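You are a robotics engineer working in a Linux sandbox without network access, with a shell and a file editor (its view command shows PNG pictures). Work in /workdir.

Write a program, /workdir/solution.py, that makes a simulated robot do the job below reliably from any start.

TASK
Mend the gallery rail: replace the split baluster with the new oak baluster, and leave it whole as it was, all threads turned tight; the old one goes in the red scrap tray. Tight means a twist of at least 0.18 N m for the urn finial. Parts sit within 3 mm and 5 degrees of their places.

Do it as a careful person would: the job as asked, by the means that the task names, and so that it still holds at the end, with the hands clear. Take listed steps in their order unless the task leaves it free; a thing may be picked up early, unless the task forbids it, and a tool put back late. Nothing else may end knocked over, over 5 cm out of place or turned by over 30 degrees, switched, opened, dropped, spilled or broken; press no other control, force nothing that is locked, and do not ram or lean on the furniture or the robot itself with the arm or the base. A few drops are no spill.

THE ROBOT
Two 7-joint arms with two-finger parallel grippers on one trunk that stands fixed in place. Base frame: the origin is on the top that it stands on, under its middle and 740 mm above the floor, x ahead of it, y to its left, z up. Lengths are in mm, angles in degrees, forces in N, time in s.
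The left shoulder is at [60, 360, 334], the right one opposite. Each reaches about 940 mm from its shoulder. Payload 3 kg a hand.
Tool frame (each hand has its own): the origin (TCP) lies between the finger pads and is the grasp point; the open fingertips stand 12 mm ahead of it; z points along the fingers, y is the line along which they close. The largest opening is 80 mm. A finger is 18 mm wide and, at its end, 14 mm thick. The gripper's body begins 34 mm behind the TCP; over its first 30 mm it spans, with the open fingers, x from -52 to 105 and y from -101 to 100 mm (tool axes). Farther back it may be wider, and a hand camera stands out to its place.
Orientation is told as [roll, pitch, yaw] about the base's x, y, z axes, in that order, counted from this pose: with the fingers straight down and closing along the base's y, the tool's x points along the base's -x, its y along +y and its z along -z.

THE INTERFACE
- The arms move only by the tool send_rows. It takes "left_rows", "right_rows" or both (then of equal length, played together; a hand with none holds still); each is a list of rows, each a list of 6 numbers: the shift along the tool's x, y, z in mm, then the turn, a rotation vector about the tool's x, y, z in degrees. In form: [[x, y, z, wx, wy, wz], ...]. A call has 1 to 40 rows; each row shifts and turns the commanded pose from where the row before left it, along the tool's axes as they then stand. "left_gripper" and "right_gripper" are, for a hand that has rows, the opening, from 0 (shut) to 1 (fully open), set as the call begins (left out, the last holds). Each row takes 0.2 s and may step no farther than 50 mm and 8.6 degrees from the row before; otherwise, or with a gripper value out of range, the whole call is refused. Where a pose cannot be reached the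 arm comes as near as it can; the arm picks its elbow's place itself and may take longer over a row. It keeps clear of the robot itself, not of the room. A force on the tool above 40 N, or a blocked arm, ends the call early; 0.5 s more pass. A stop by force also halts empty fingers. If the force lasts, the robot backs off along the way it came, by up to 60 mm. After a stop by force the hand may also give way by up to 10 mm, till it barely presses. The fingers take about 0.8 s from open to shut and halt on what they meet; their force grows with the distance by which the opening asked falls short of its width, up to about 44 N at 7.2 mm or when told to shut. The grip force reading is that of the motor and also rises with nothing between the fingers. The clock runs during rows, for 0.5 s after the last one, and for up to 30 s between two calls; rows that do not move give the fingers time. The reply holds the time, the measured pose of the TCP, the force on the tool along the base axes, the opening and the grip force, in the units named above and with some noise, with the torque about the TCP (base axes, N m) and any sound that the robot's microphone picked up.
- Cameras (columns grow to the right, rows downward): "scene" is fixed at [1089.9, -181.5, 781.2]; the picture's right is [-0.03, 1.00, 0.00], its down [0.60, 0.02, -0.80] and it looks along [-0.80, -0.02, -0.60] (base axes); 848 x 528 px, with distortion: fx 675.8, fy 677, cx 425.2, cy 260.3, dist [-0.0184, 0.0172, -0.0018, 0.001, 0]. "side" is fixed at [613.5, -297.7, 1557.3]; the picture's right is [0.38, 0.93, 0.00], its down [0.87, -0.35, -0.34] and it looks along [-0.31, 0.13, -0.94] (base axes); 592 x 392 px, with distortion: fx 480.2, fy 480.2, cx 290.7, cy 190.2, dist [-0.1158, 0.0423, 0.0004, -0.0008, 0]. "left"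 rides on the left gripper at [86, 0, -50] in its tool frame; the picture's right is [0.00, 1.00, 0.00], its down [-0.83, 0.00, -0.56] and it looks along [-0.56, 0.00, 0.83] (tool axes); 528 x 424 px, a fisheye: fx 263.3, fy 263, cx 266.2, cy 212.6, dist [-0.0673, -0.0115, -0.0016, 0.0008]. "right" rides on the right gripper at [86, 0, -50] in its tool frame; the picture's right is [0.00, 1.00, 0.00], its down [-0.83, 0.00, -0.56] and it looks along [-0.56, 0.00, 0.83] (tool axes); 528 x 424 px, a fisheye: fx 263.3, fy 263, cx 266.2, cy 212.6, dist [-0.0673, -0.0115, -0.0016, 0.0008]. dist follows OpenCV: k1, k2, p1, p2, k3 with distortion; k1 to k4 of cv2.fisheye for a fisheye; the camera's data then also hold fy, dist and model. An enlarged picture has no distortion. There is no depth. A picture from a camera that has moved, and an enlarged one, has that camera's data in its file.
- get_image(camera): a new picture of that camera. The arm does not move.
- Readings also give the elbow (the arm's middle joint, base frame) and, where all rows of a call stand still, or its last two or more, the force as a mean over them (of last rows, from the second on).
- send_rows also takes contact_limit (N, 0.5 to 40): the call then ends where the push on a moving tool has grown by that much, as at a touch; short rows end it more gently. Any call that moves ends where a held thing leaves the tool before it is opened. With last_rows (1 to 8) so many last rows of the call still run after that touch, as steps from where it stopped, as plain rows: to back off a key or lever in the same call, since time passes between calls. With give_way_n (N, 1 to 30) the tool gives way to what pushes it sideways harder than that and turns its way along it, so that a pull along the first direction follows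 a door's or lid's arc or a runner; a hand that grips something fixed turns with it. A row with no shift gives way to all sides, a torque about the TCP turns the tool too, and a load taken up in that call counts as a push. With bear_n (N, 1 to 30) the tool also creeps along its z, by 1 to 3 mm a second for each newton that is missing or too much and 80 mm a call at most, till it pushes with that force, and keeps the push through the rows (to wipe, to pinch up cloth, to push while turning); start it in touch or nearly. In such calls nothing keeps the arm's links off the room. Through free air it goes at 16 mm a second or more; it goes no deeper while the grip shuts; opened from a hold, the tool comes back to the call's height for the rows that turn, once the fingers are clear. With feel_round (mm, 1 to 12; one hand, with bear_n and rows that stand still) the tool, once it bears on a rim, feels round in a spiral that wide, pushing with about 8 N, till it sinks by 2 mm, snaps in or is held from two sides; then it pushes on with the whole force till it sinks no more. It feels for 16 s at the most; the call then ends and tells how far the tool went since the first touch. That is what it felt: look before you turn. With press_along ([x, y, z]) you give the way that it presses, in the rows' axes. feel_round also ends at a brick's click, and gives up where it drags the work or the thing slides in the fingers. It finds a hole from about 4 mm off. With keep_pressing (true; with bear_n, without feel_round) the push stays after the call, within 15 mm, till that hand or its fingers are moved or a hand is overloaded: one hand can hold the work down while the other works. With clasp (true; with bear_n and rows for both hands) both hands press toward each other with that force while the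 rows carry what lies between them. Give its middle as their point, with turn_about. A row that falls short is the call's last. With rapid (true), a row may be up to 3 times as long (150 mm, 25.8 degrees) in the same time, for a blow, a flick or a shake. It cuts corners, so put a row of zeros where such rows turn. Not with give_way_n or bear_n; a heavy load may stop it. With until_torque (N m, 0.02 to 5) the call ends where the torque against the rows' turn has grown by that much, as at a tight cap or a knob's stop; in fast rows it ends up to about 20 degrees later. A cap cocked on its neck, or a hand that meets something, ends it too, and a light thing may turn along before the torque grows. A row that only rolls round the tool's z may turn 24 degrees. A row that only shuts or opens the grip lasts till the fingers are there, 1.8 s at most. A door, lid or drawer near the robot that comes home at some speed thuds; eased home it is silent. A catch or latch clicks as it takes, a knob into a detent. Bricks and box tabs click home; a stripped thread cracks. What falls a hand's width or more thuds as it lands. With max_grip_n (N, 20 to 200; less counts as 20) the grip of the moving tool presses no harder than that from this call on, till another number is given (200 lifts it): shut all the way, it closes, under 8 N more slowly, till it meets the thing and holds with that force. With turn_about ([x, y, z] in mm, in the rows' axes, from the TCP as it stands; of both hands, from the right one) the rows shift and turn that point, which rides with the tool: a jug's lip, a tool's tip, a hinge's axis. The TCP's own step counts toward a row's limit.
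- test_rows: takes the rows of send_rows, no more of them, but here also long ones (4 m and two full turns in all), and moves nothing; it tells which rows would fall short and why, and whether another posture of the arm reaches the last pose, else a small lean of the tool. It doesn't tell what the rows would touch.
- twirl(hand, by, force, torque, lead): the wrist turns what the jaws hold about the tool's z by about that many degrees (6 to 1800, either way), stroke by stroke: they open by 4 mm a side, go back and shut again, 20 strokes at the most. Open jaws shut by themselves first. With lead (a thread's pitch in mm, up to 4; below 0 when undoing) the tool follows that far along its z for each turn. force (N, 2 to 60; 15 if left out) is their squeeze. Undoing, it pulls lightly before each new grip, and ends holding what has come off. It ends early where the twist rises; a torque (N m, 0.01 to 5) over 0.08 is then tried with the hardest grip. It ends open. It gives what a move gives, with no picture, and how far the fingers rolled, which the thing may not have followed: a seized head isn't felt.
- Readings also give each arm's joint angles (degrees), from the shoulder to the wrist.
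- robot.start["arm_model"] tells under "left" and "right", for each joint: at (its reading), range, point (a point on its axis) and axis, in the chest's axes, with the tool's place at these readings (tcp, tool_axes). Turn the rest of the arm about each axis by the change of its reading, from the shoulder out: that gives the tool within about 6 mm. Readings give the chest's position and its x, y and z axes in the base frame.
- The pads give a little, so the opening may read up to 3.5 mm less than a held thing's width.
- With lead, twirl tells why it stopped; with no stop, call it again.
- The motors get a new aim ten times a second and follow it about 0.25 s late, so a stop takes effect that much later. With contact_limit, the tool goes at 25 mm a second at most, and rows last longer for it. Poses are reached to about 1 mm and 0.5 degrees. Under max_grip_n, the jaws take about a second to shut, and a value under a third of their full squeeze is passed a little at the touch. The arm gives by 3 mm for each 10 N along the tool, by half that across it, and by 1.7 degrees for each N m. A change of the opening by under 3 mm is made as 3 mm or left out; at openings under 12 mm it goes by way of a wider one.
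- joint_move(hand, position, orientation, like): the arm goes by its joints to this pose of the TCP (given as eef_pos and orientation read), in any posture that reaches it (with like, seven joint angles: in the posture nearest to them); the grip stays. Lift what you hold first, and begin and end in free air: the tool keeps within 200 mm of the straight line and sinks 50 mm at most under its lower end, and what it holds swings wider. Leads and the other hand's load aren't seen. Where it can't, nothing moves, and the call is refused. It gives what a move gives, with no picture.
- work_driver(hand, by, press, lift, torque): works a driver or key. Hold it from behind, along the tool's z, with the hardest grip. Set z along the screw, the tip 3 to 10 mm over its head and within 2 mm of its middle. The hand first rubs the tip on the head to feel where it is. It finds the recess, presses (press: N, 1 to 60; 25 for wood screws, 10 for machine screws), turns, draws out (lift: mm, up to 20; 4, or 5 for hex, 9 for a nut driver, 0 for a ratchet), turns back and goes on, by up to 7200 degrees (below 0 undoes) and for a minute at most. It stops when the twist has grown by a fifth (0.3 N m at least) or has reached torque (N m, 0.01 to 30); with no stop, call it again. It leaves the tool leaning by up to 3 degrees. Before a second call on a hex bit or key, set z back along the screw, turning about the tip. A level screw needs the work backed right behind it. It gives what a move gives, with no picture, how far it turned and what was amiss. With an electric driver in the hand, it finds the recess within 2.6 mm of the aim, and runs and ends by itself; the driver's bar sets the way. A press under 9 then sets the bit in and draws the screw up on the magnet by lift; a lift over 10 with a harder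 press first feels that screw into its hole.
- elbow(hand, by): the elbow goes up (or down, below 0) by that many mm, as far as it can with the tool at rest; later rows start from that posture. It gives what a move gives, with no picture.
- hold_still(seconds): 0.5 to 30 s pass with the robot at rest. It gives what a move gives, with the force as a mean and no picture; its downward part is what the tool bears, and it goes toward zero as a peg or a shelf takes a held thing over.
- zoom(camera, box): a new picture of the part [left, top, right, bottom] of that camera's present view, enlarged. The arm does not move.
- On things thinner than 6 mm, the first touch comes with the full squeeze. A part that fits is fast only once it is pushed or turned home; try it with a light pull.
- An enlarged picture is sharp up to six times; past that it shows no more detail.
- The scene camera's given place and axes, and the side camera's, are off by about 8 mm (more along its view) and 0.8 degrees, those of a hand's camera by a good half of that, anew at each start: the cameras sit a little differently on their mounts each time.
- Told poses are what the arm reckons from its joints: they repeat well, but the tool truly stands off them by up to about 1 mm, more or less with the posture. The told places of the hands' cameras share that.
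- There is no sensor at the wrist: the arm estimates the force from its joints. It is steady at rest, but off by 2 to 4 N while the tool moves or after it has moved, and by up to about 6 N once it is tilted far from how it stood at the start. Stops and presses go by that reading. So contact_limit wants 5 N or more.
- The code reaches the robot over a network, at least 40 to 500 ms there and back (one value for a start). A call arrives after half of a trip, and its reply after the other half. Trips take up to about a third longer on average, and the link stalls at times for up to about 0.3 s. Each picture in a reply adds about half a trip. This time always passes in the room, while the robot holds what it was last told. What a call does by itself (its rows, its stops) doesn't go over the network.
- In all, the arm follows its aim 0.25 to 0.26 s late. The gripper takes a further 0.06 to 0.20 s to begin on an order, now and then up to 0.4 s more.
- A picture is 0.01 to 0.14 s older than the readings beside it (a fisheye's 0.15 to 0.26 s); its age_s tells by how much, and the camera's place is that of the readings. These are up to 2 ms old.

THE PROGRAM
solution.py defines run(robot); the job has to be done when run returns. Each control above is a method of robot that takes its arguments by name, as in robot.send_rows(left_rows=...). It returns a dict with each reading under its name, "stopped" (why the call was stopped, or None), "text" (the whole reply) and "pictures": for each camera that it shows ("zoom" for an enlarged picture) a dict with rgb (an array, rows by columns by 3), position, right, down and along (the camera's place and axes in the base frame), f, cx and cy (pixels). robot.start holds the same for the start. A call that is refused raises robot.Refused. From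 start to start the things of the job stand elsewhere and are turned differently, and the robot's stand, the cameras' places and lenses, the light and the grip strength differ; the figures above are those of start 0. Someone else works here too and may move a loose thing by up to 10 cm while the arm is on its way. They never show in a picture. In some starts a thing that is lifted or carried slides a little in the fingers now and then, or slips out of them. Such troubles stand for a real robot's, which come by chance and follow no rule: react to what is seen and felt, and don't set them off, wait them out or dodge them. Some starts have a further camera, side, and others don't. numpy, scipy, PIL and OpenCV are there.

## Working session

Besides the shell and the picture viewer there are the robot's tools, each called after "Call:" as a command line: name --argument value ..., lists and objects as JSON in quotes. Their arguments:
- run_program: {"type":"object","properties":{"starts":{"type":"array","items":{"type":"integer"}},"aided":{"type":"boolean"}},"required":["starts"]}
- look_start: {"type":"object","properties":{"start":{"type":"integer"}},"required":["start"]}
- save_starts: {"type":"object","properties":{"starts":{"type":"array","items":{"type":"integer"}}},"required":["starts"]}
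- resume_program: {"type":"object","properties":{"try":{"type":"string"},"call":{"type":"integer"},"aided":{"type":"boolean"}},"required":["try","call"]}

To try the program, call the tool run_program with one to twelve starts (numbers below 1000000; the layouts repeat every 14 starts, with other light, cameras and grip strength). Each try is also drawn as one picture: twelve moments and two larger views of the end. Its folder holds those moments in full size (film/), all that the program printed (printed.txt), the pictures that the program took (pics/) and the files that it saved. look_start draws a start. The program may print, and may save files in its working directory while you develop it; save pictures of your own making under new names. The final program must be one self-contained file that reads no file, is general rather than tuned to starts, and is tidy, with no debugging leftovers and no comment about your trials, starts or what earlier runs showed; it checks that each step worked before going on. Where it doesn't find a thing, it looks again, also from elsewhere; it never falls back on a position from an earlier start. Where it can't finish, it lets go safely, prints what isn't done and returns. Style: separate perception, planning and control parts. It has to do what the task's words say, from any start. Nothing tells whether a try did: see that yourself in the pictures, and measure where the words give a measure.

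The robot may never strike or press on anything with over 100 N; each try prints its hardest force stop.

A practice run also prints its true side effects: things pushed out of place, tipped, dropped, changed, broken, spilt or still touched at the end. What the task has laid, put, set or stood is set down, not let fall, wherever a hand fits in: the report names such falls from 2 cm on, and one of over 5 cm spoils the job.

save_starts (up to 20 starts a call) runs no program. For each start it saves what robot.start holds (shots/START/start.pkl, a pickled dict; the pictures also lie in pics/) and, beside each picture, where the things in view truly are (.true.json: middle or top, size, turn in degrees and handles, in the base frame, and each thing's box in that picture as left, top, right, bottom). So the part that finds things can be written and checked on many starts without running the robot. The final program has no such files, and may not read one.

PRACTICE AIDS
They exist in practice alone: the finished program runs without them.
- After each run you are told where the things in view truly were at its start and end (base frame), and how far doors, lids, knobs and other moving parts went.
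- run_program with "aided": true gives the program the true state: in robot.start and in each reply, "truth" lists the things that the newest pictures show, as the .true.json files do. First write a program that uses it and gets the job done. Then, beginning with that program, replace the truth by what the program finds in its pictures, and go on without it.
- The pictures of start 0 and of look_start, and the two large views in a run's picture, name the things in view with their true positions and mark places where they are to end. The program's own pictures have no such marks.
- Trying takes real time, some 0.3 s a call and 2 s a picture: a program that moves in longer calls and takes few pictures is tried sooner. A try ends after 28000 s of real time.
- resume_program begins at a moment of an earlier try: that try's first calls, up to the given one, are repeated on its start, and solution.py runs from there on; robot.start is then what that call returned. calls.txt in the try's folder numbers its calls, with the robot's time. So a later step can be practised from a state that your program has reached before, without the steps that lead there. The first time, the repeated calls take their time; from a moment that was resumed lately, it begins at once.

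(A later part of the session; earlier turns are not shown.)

View /workdir/dev/view/a.png

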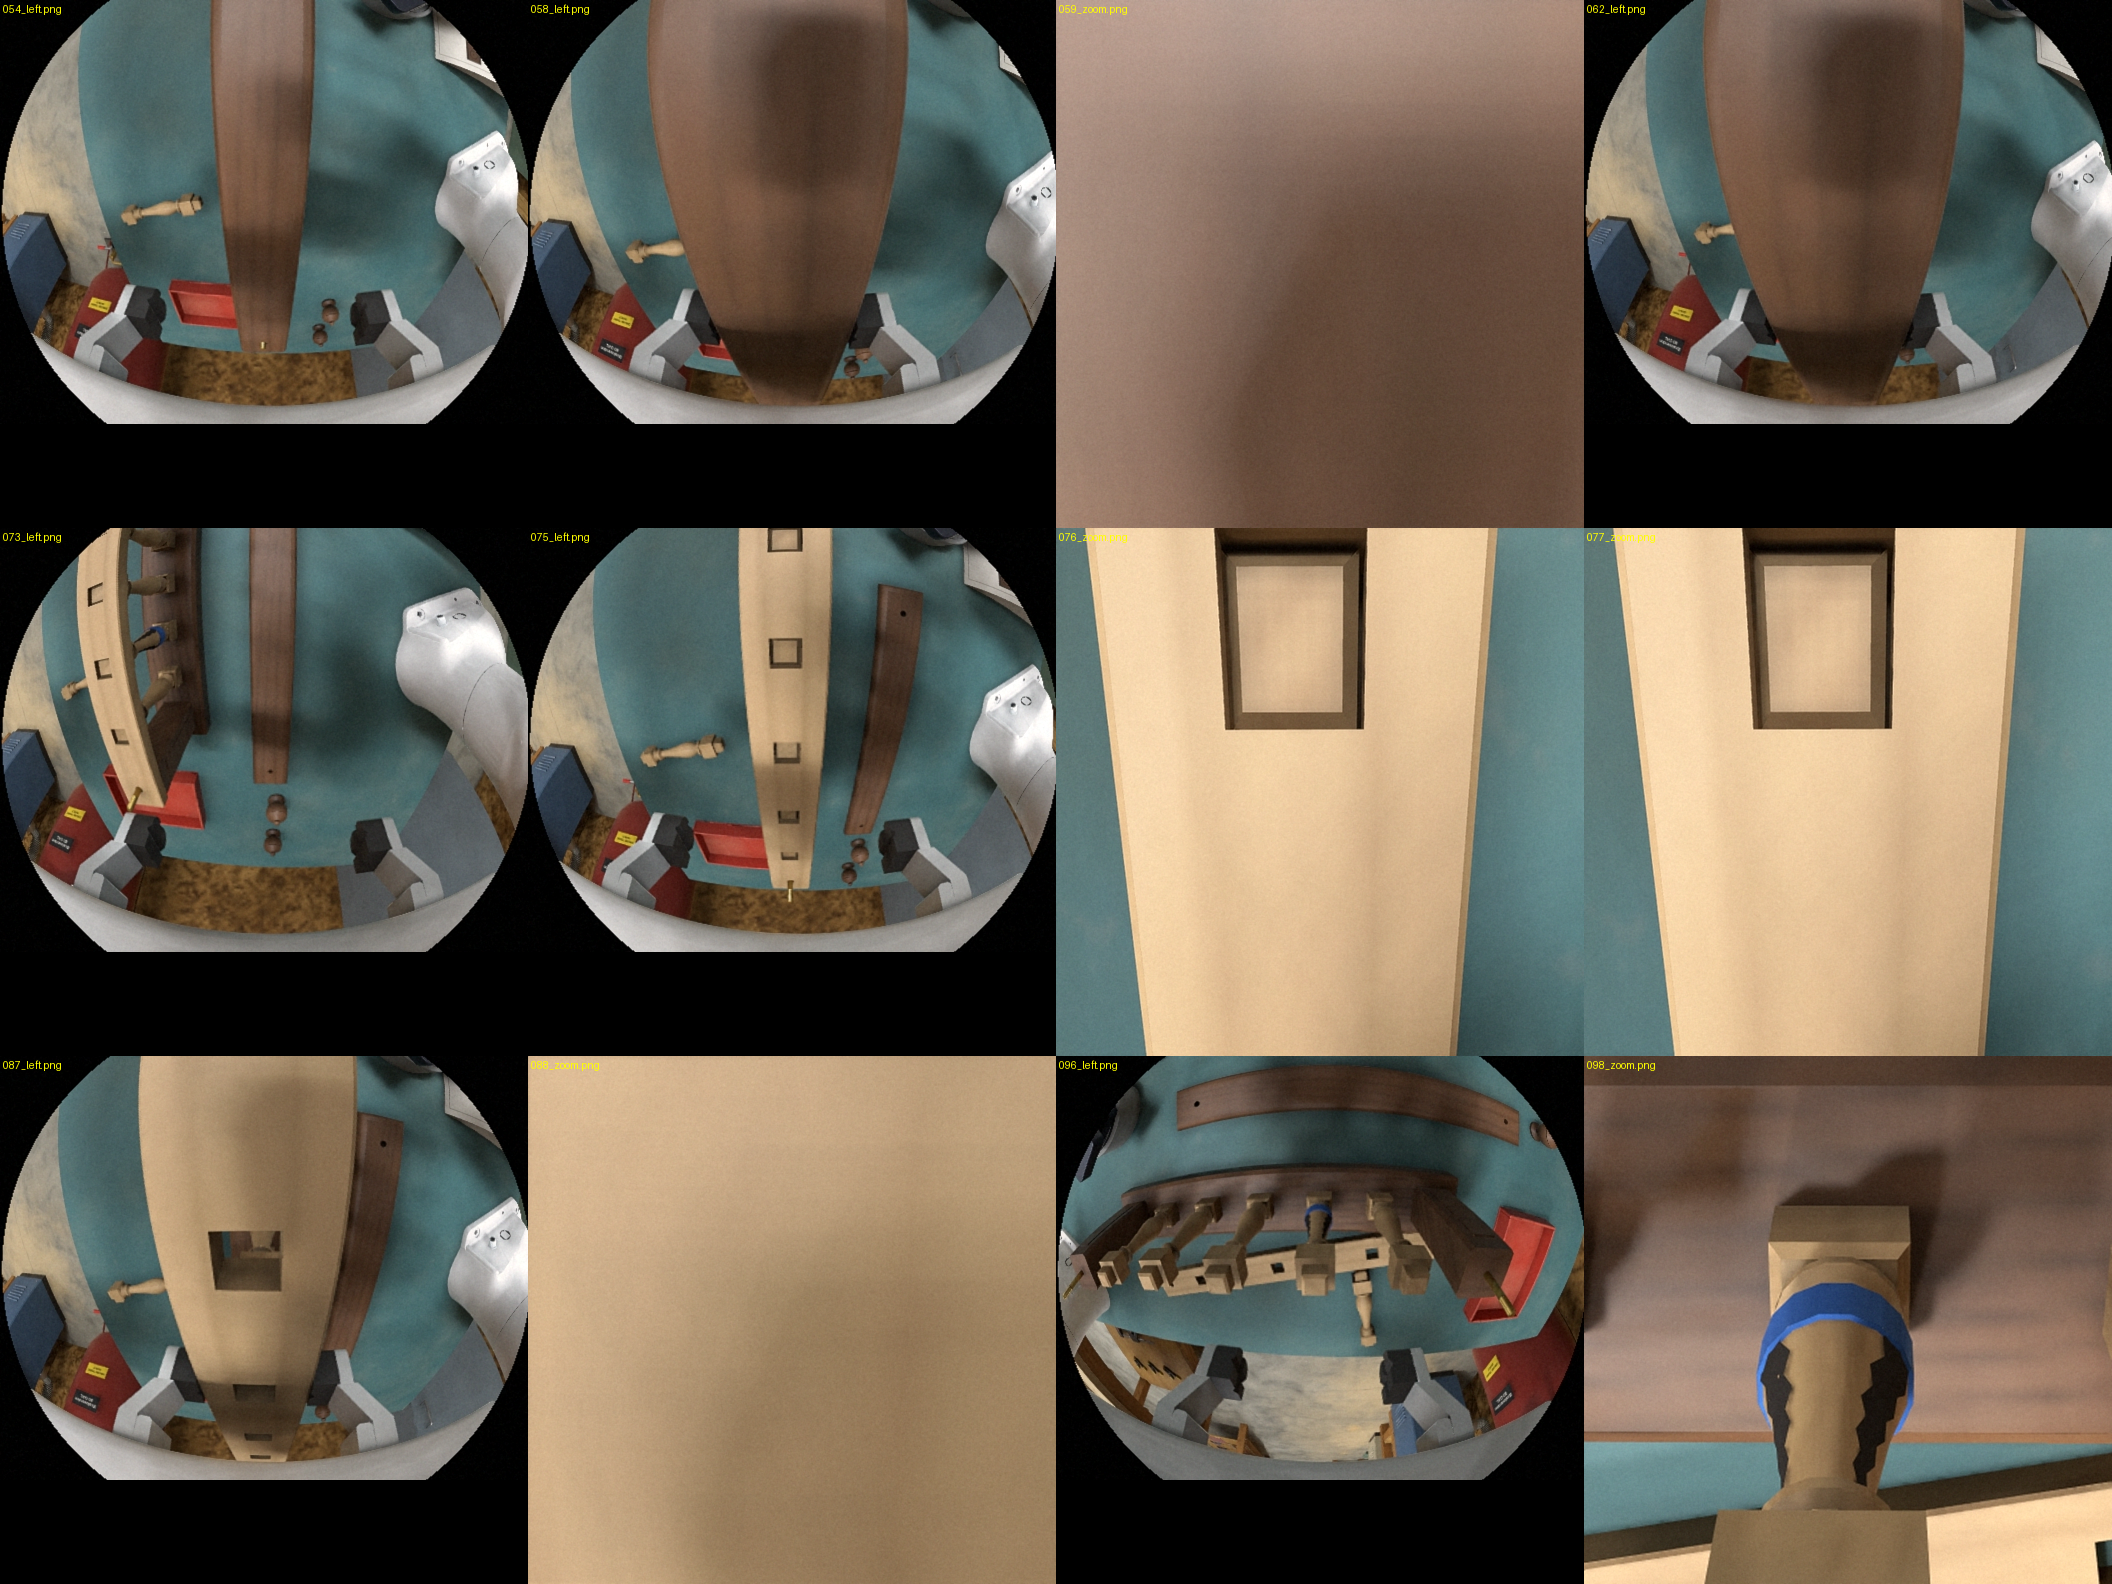

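View /workdir/dev/view/b.png

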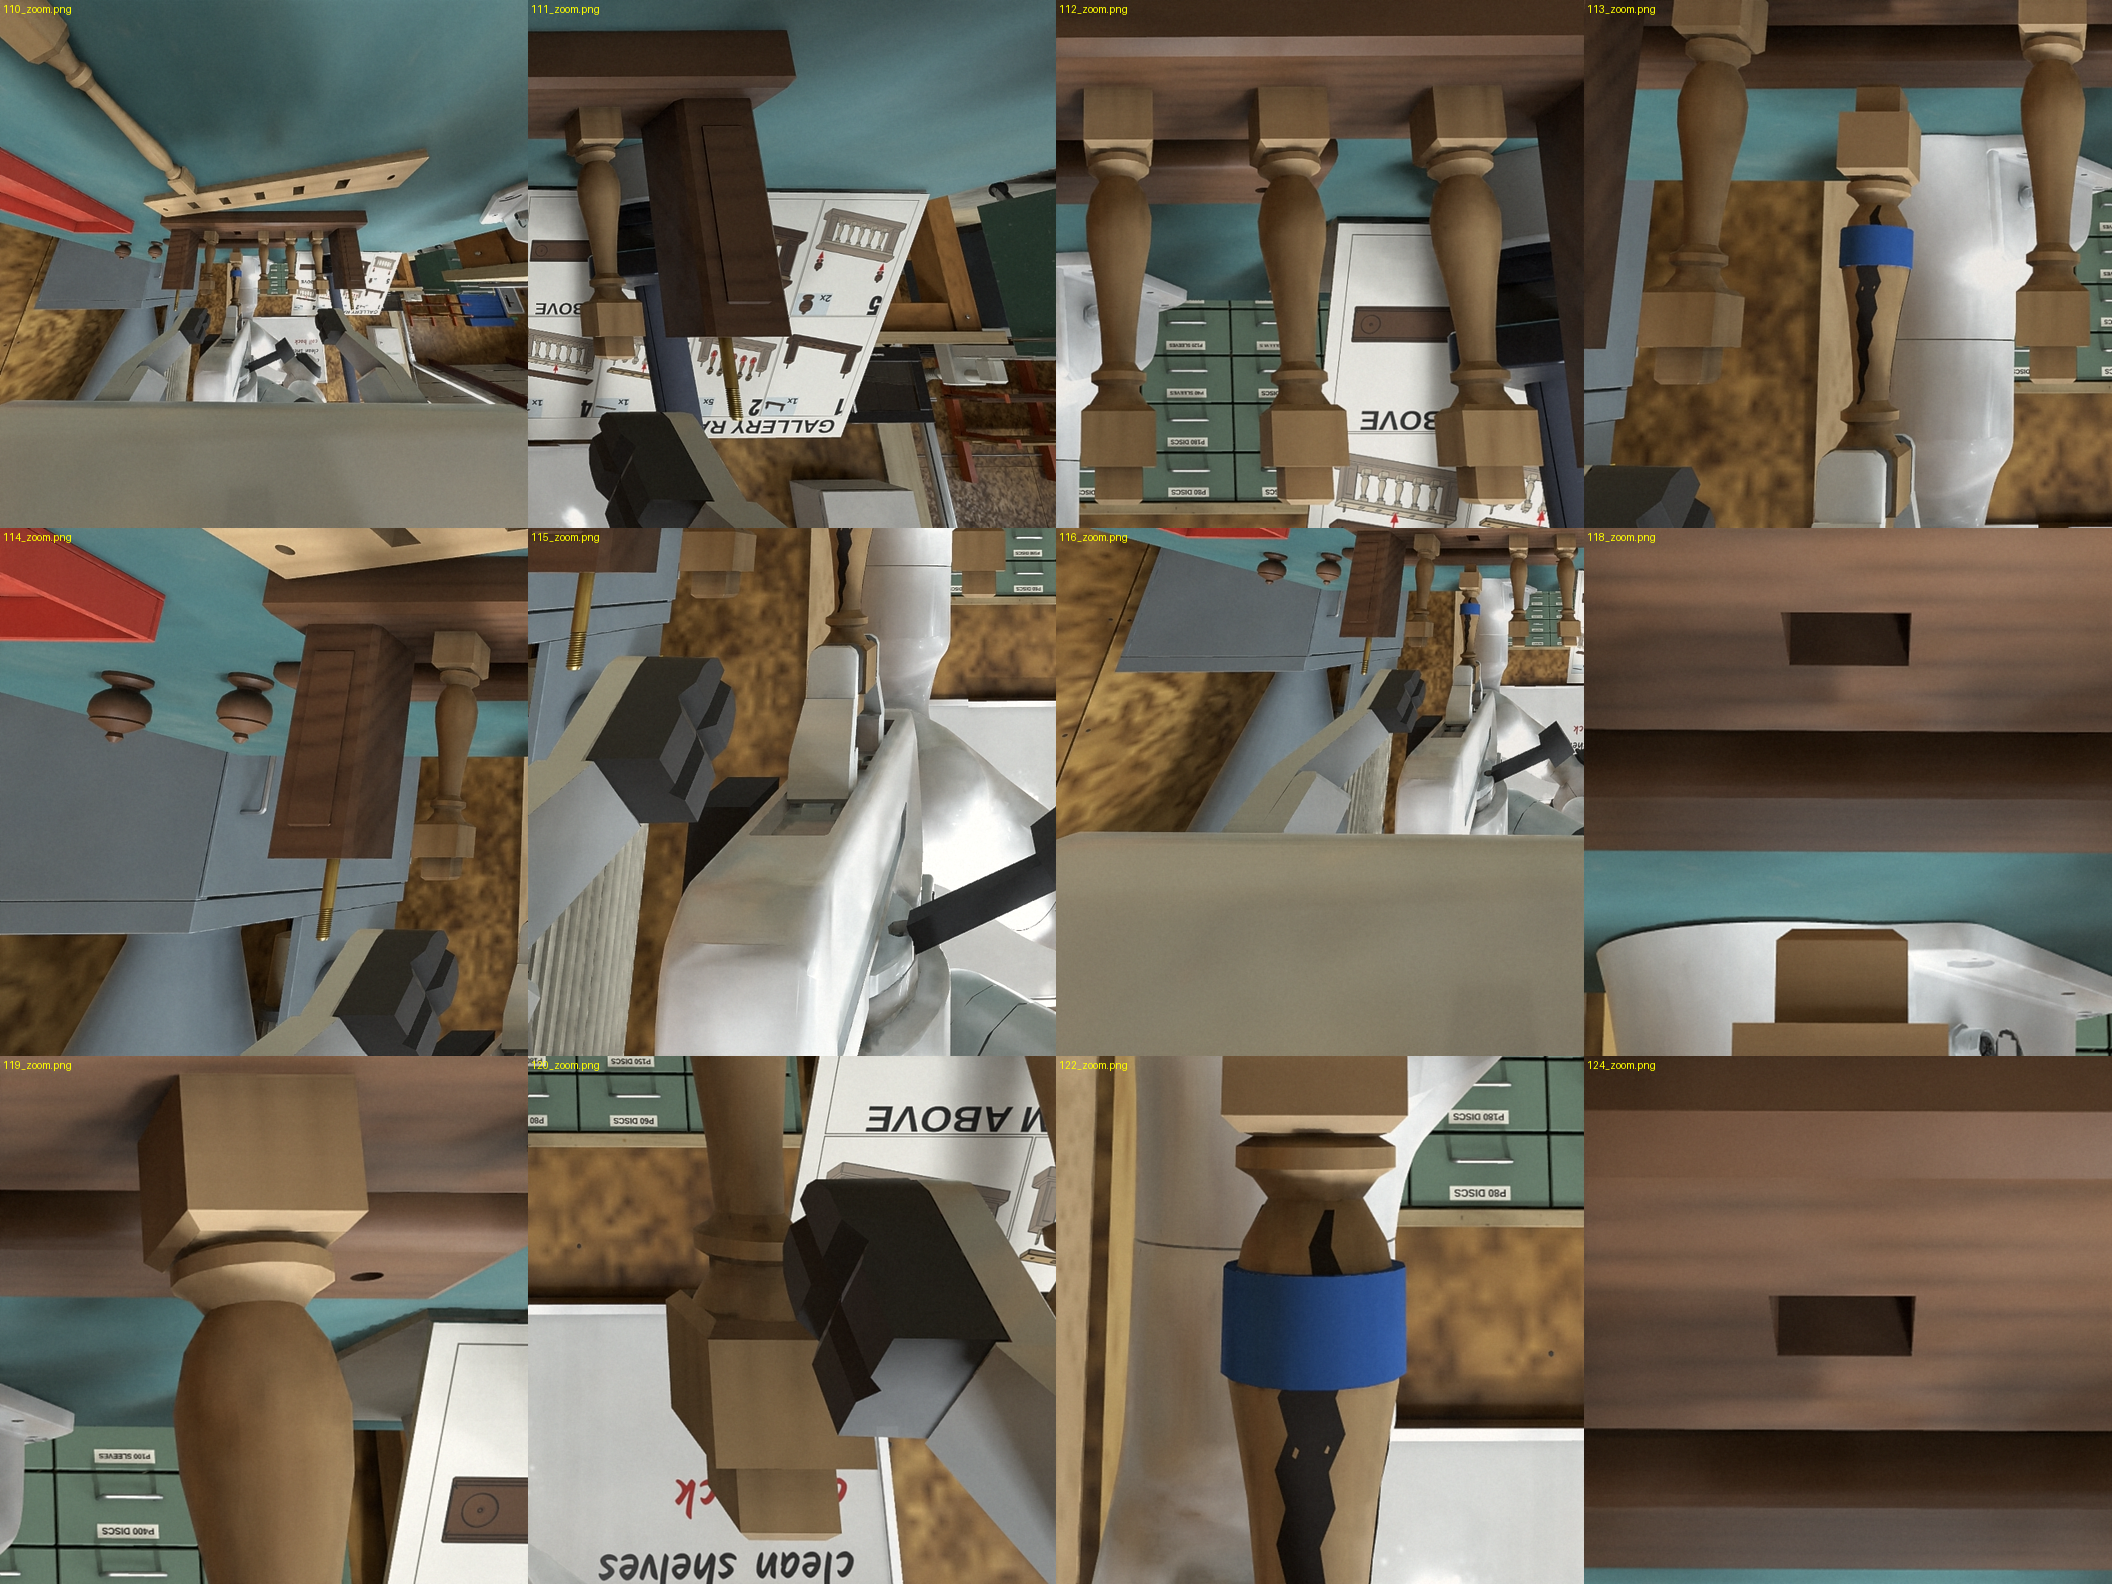

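View /workdir/dev/view/c.png

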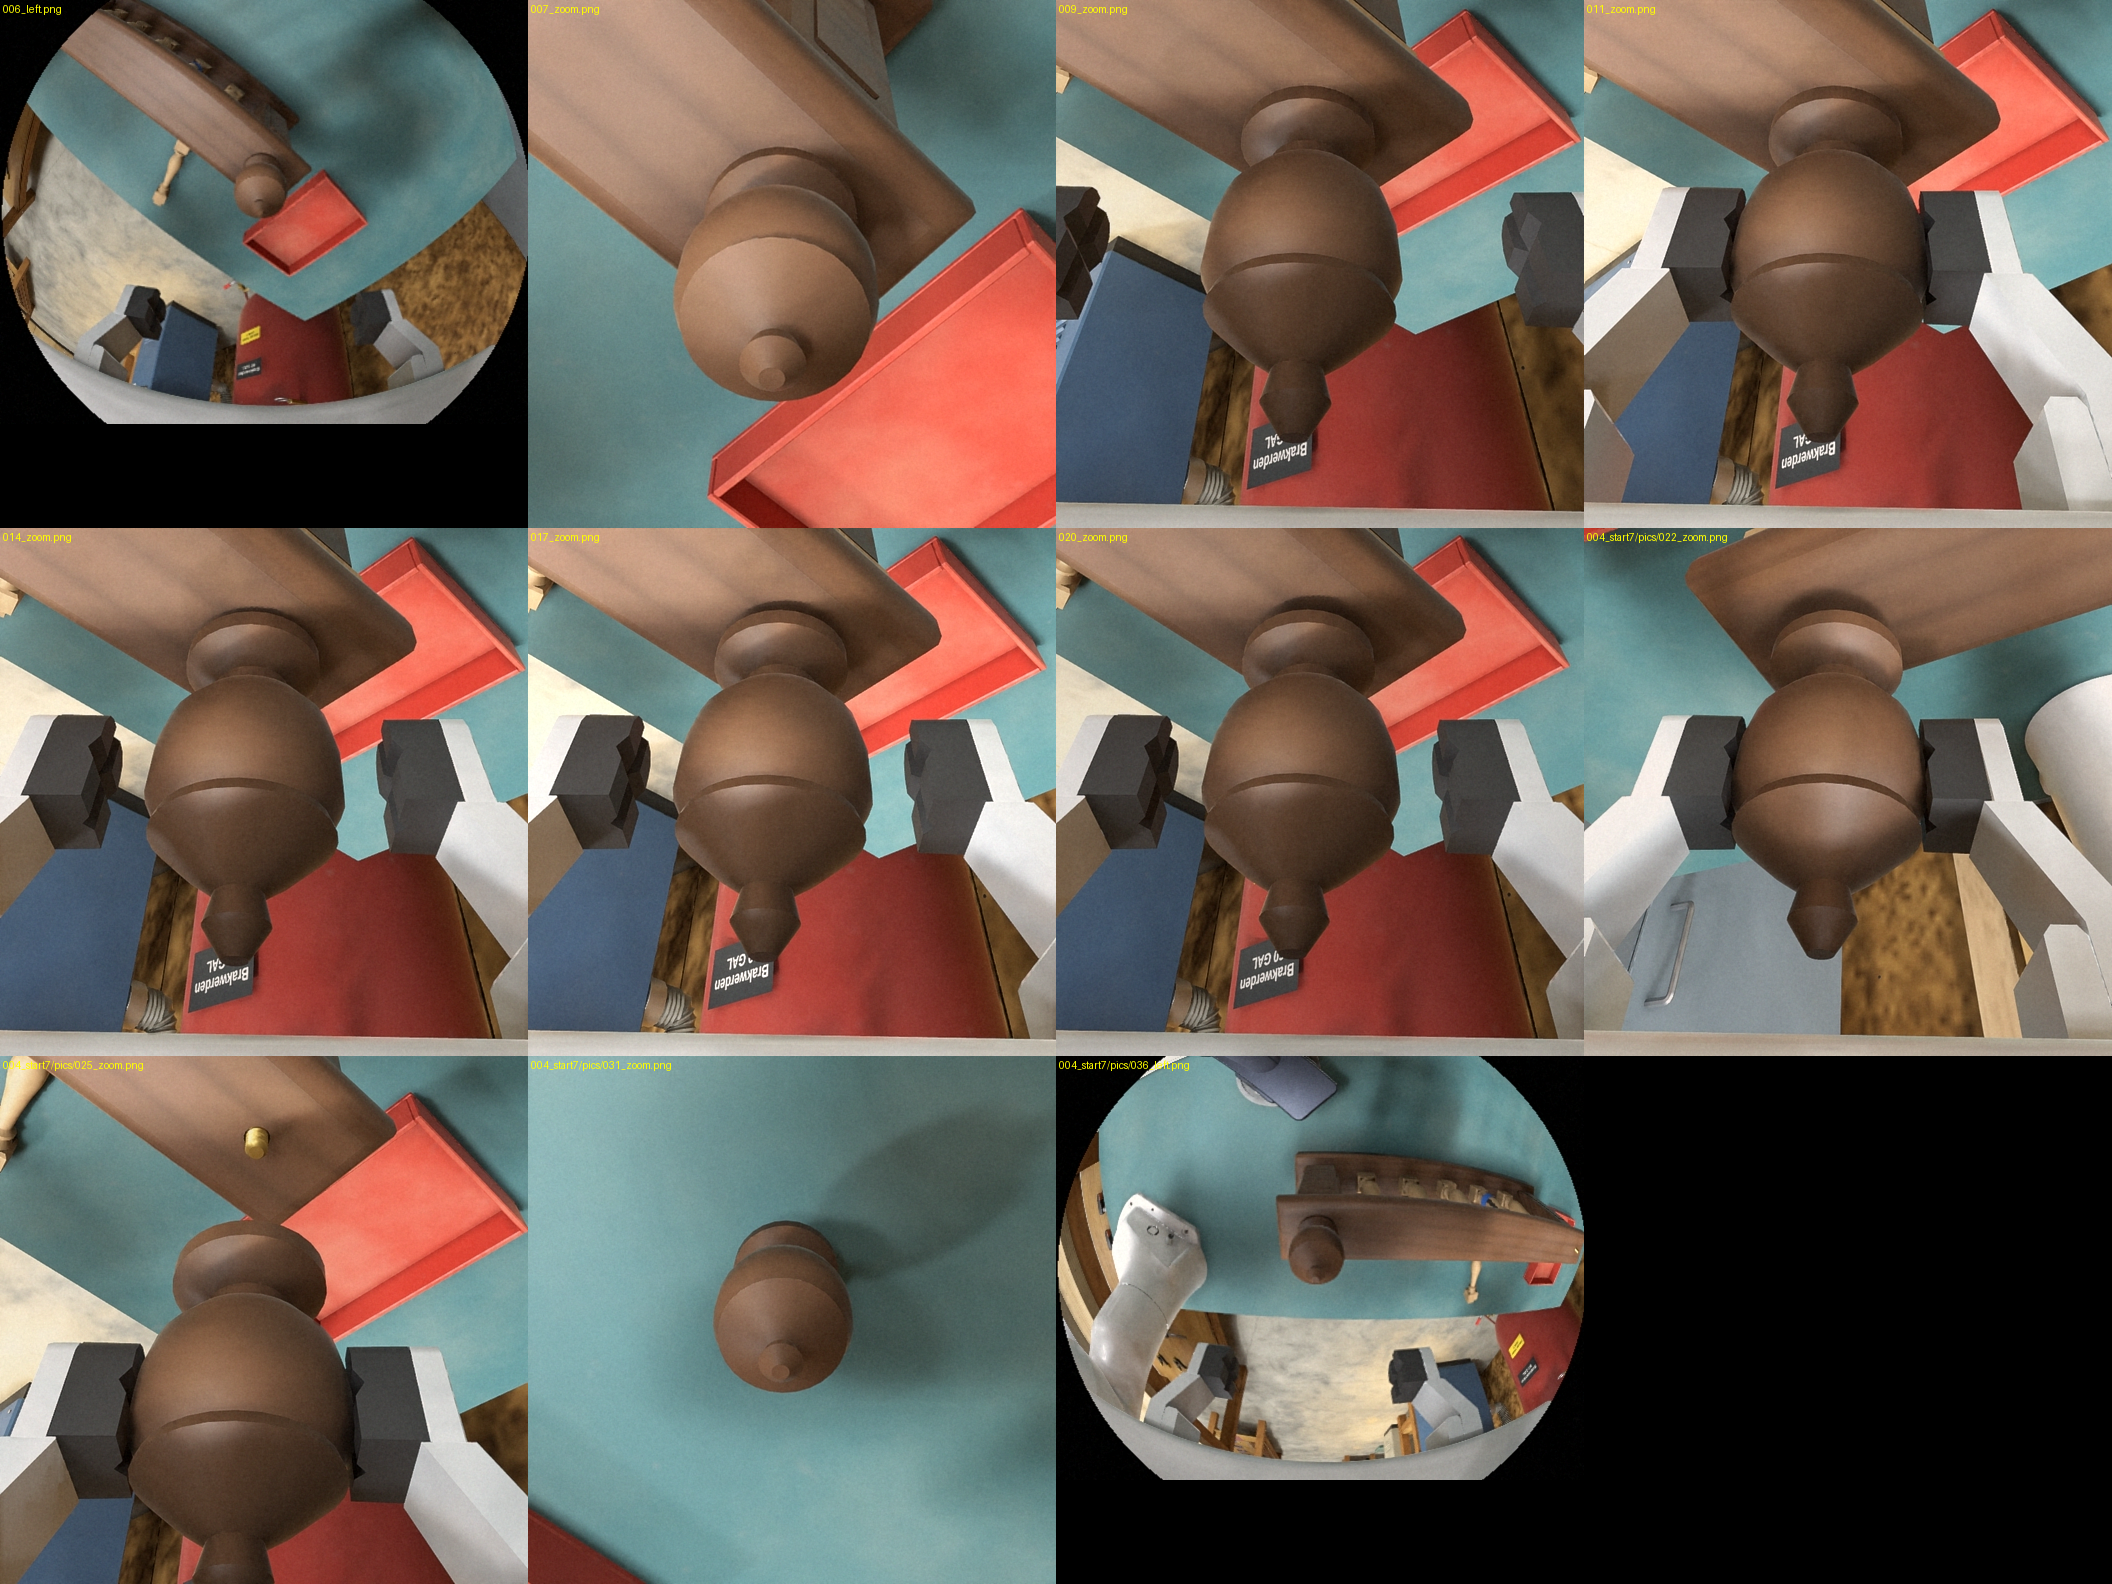

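```bash
cd /workdir && for f in 075_left 076_zoom 078_zoom 079_zoom; do cat runs/005_start7/pics/$f.json | tr -d ' \n'; echo; done; python3 -c "
import pickle,numpy as np
for s in (0,7):
  d=pickle.load(open(f'shots/{s}/start.pkl','rb'))
  print(d.keys())
  for k,p in d['pictures'].items(): print(k,{a:(b if a!='rgb' else b.shape) for a,b in p.items()})
"; python3 - <<'E'
import json,glob
for f in sorted(glob.glob('/workdir/runs/00[3457]*/pics/*zoom.json')):
    d=json.load(open(f)); print(f[-28:-10],[round(x) for x in d['position']],[round(x,2) for x in d['along']],round(d['f']),round(d['cx']),round(d['cy']))
E
```

```text
{"position":[197.8,-6.7,279.9],"right":[-0.7298,0.6836,0.0029],"down":[0.5662,0.6021,0.563],"along":[0.3831,0.4126,-0.8264],"f":263.3,"cx":266.2,"cy":212.6,"fy":263.0,"dist":[-0.0673,-0.0115,-0.0016,0.0008],"model":"fisheye","age_s":0.198}
{"position":[197.8,-6.6,280.0],"right":[-0.7296,0.6838,0.0018],"down":[0.566,0.6025,0.5627],"along":[0.3837,0.4117,-0.8266],"f":802.1,"cx":274.0,"cy":946.8,"age_s":0.205}
{"position":[197.8,-6.5,279.9],"right":[-0.7297,0.6838,0.0018],"down":[0.5659,0.6024,0.5629],"along":[0.3838,0.4118,-0.8265],"f":1319.5,"cx":276.6,"cy":748.8,"age_s":0.185}
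{"position":[197.8,-6.5,279.9],"right":[-0.7297,0.6837,0.0019],"down":[0.5659,0.6024,0.5629],"along":[0.3837,0.4119,-0.8265],"f":1533.4,"cx":271.1,"cy":188.0,"age_s":0.192}
dict_keys(['stopped', 'text', 'time_s', 'left_eef_pos', 'left_orientation', 'left_contact_force', 'left_moment', 'left_gripper_width', 'left_grip_force', 'left_joint angles', 'left_elbow', 'right_eef_pos', 'right_orientation', 'right_contact_force', 'right_moment', 'right_gripper_width', 'right_grip_force', 'right_joint angles', 'right_elbow', 'chest position', 'chest axes', 'pictures', 'arm_model'])
scene {'position': array([1089.9, -181.5,  781.2]), 'right': array([-0.028 ,  0.9996,  0.    ]), 'down': array([ 0.6022,  0.0169, -0.7982]), 'along': array([-0.7979, -0.0223, -0.6024]), 'f': 675.8, 'cx': 425.2, 'cy': 260.3, 'fy': 677.0, 'dist': array([-0.0184,  0.0172, -0.0018,  0.001 ,  0.    ]), 'model': 'radial', 'age_s': 0.064, 'rgb': (528, 848, 3)}
right {'position': array([ 407.4, -467.1,  483.5]), 'right': array([ 0.    ,  1.    , -0.0012]), 'down': array([8.267e-01, 7.000e-04, 5.626e-01]), 'along': array([ 0.5626, -0.0011, -0.8267]), 'f': 263.3, 'cx': 266.2, 'cy': 212.6, 'fy': 263.0, 'dist': array([-0.0673, -0.0115, -0.0016,  0.0008]), 'model': 'fisheye', 'age_s': 0.187, 'rgb': (424, 528, 3)}
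left {'position': array([322.8,  37.7, 498.5]), 'right': array([ 7.e-04,  1.e+00, -1.e-03]), 'down': array([ 8.267e-01, -1.000e-04,  5.626e-01]), 'along': array([ 0.5626, -0.0012, -0.8267]), 'f': 263.3, 'cx': 266.2, 'cy': 212.6, 'fy': 263.0, 'dist': array([-0.0673, -0.0115, -0.0016,  0.0008]), 'model': 'fisheye', 'age_s': 0.165, 'rgb': (424, 528, 3)}
side {'position': array([ 613.5, -297.7, 1557.3]), 'right': array([0.3755, 0.9268, 0.    ]), 'down': array([ 0.8719, -0.3533, -0.339 ]), 'along': array([-0.3142,  0.1273, -0.9408]), 'f': 480.2, 'cx': 290.7, 'cy': 190.2, 'fy': 480.2, 'dist': array([-0.1158,  0.0423,  0.0004, -0.0008,  0.    ]), 'model': 'radial', 'age_s': 0.084, 'rgb': (392, 592, 3)}
dict_keys(['stopped', 'text', 'time_s', 'left_eef_pos', 'left_orientation', 'left_contact_force', 'left_moment', 'left_gripper_width', 'left_grip_force', 'left_joint angles', 'left_elbow', 'right_eef_pos', 'right_orientation', 'right_contact_force', 'right_moment', 'right_gripper_width', 'right_grip_force', 'right_joint angles', 'right_elbow', 'chest position', 'chest axes', 'pictures', 'arm_model'])
scene {'position': array([1412. ,   13.8, 1582.6]), 'right': array([0.0568, 0.9984, 0.    ]), 'down': array([ 0.7857, -0.0447, -0.617 ]), 'along': array([-0.616 ,  0.0351, -0.787 ]), 'f': 697.9, 'cx': 425.2, 'cy': 260.3, 'fy': 699.2, 'dist': array([-0.0184,  0.0172, -0.0018,  0.001 ,  0.    ]), 'model': 'radial', 'age_s': 0.026, 'rgb': (528, 848, 3)}
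right {'position': array([ 467.1, -132.7,  519.6]), 'right': array([-1.e-04,  1.e+00, -6.e-04]), 'down': array([8.260e-01, 4.000e-04, 5.636e-01]), 'along': array([ 5.636e-01, -4.000e-04, -8.260e-01]), 'f': 263.3, 'cx': 266.2, 'cy': 212.6, 'fy': 263.0, 'dist': array([-0.0673, -0.0115, -0.0016,  0.0008]), 'model': 'fisheye', 'age_s': 0.172, 'rgb': (424, 528, 3)}
left {'position': array([444.8, 394.5, 493.3]), 'right': array([-0.e+00,  1.e+00, -6.e-04]), 'down': array([8.257e-01, 4.000e-04, 5.640e-01]), 'along': array([ 5.640e-01, -5.000e-04, -8.258e-01]), 'f': 263.3, 'cx': 266.2, 'cy': 212.6, 'fy': 263.0, 'dist': array([-0.0673, -0.0115, -0.0016,  0.0008]), 'model': 'fisheye', 'age_s': 0.19, 'rgb': (424, 528, 3)}
side {'position': array([ 657.2,   32.9, 1170.9]), 'right': array([0.1107, 0.9939, 0.    ]), 'down': array([ 0.941 , -0.1048, -0.3217]), 'along': array([-0.3198,  0.0356, -0.9468]), 'f': 329.8, 'cx': 290.7, 'cy': 190.2, 'fy': 329.8, 'dist': array([-0.1158,  0.0423,  0.0004, -0.0008,  0.    ]), 'model': 'radial', 'age_s': 0.043, 'rgb': (392, 592, 3)}
03_start7/pics/007 [287, 181, 364] [0.56, -0.0, -0.83] 999 269 378
03_start7/pics/009 [287, 180, 264] [0.56, -0.0, -0.83] 499 268 25
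03_start7/pics/011 [287, 180, 264] [0.56, -0.0, -0.83] 499 268 25
03_start7/pics/014 [287, 180, 266] [0.56, -0.01, -0.83] 499 268 25
03_start7/pics/017 [287, 179, 268] [0.57, 0.0, -0.82] 499 268 25
03_start7/pics/020 [286, 178, 271] [0.56, 0.01, -0.83] 499 268 25
04_start7/pics/022 [404, 100, 276] [-0.2, 0.52, -0.83] 499 268 25
04_start7/pics/025 [286, 180, 316] [0.56, 0.0, -0.83] 580 267 98
04_start7/pics/031 [314, 400, 200] [0.56, 0.0, -0.83] 741 268 357
05_start7/pics/059 [198, -5, 226] [0.38, 0.41, -0.83] 801 279 947
05_start7/pics/060 [198, -5, 226] [0.38, 0.41, -0.83] 813 269 -420
05_start7/pics/063 [199, -6, 267] [0.38, 0.41, -0.83] 803 256 947
05_start7/pics/064 [199, -6, 267] [0.38, 0.41, -0.83] 814 260 -420
05_start7/pics/076 [198, -7, 280] [0.38, 0.41, -0.83] 802 274 947
05_start7/pics/077 [198, -6, 280] [0.38, 0.41, -0.83] 802 274 947
05_start7/pics/078 [198, -6, 280] [0.38, 0.41, -0.83] 1320 277 749
05_start7/pics/079 [198, -6, 280] [0.38, 0.41, -0.83] 1533 271 188
05_start7/pics/084 [199, -5, 210] [0.39, 0.41, -0.83] 803 269 948
05_start7/pics/085 [199, -5, 210] [0.39, 0.41, -0.83] 1538 271 304
05_start7/pics/088 [199, -6, 261] [0.38, 0.41, -0.83] 806 265 948
05_start7/pics/089 [199, -6, 261] [0.38, 0.41, -0.83] 1443 259 608
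05_start7/pics/097 [234, 158, 270] [0.41, -0.38, -0.83] 1538 277 225
05_start7/pics/098 [234, 158, 270] [0.41, -0.38, -0.83] 1452 271 592
05_start7/pics/099 [234, 158, 270] [0.41, -0.38, -0.83] 699 -400 168
05_start7/pics/101 [237, 35, 269] [0.39, 0.41, -0.83] 1538 265 231
07_start7/pics/110 [445, -118, 156] [-0.71, 0.67, -0.21] 123 264 264
07_start7/pics/111 [445, -118, 156] [-0.71, 0.67, -0.21] 480 -137 239
07_start7/pics/112 [445, -118, 156] [-0.71, 0.67, -0.21] 796 65 304
07_start7/pics/113 [445, -118, 156] [-0.71, 0.67, -0.21] 784 472 186
07_start7/pics/114 [445, -118, 156] [-0.71, 0.67, -0.21] 475 664 232
07_start7/pics/115 [445, -118, 156] [-0.71, 0.67, -0.21] 566 452 -73
07_start7/pics/116 [445, -118, 156] [-0.71, 0.67, -0.21] 216 463 64
07_start7/pics/118 [408, -10, 100] [-0.71, 0.66, -0.23] 1327 298 380
07_start7/pics/119 [408, -10, 100] [-0.71, 0.66, -0.23] 1169 -147 288
07_start7/pics/120 [408, -10, 100] [-0.71, 0.66, -0.23] 873 -105 -192
07_start7/pics/121 [408, -10, 101] [-0.71, 0.66, -0.23] 293 629 -101
07_start7/pics/122 [408, -10, 101] [-0.71, 0.66, -0.23] 1115 296 -190
07_start7/pics/124 [407, -8, 101] [-0.7, 0.66, -0.28] 1497 277 496
```

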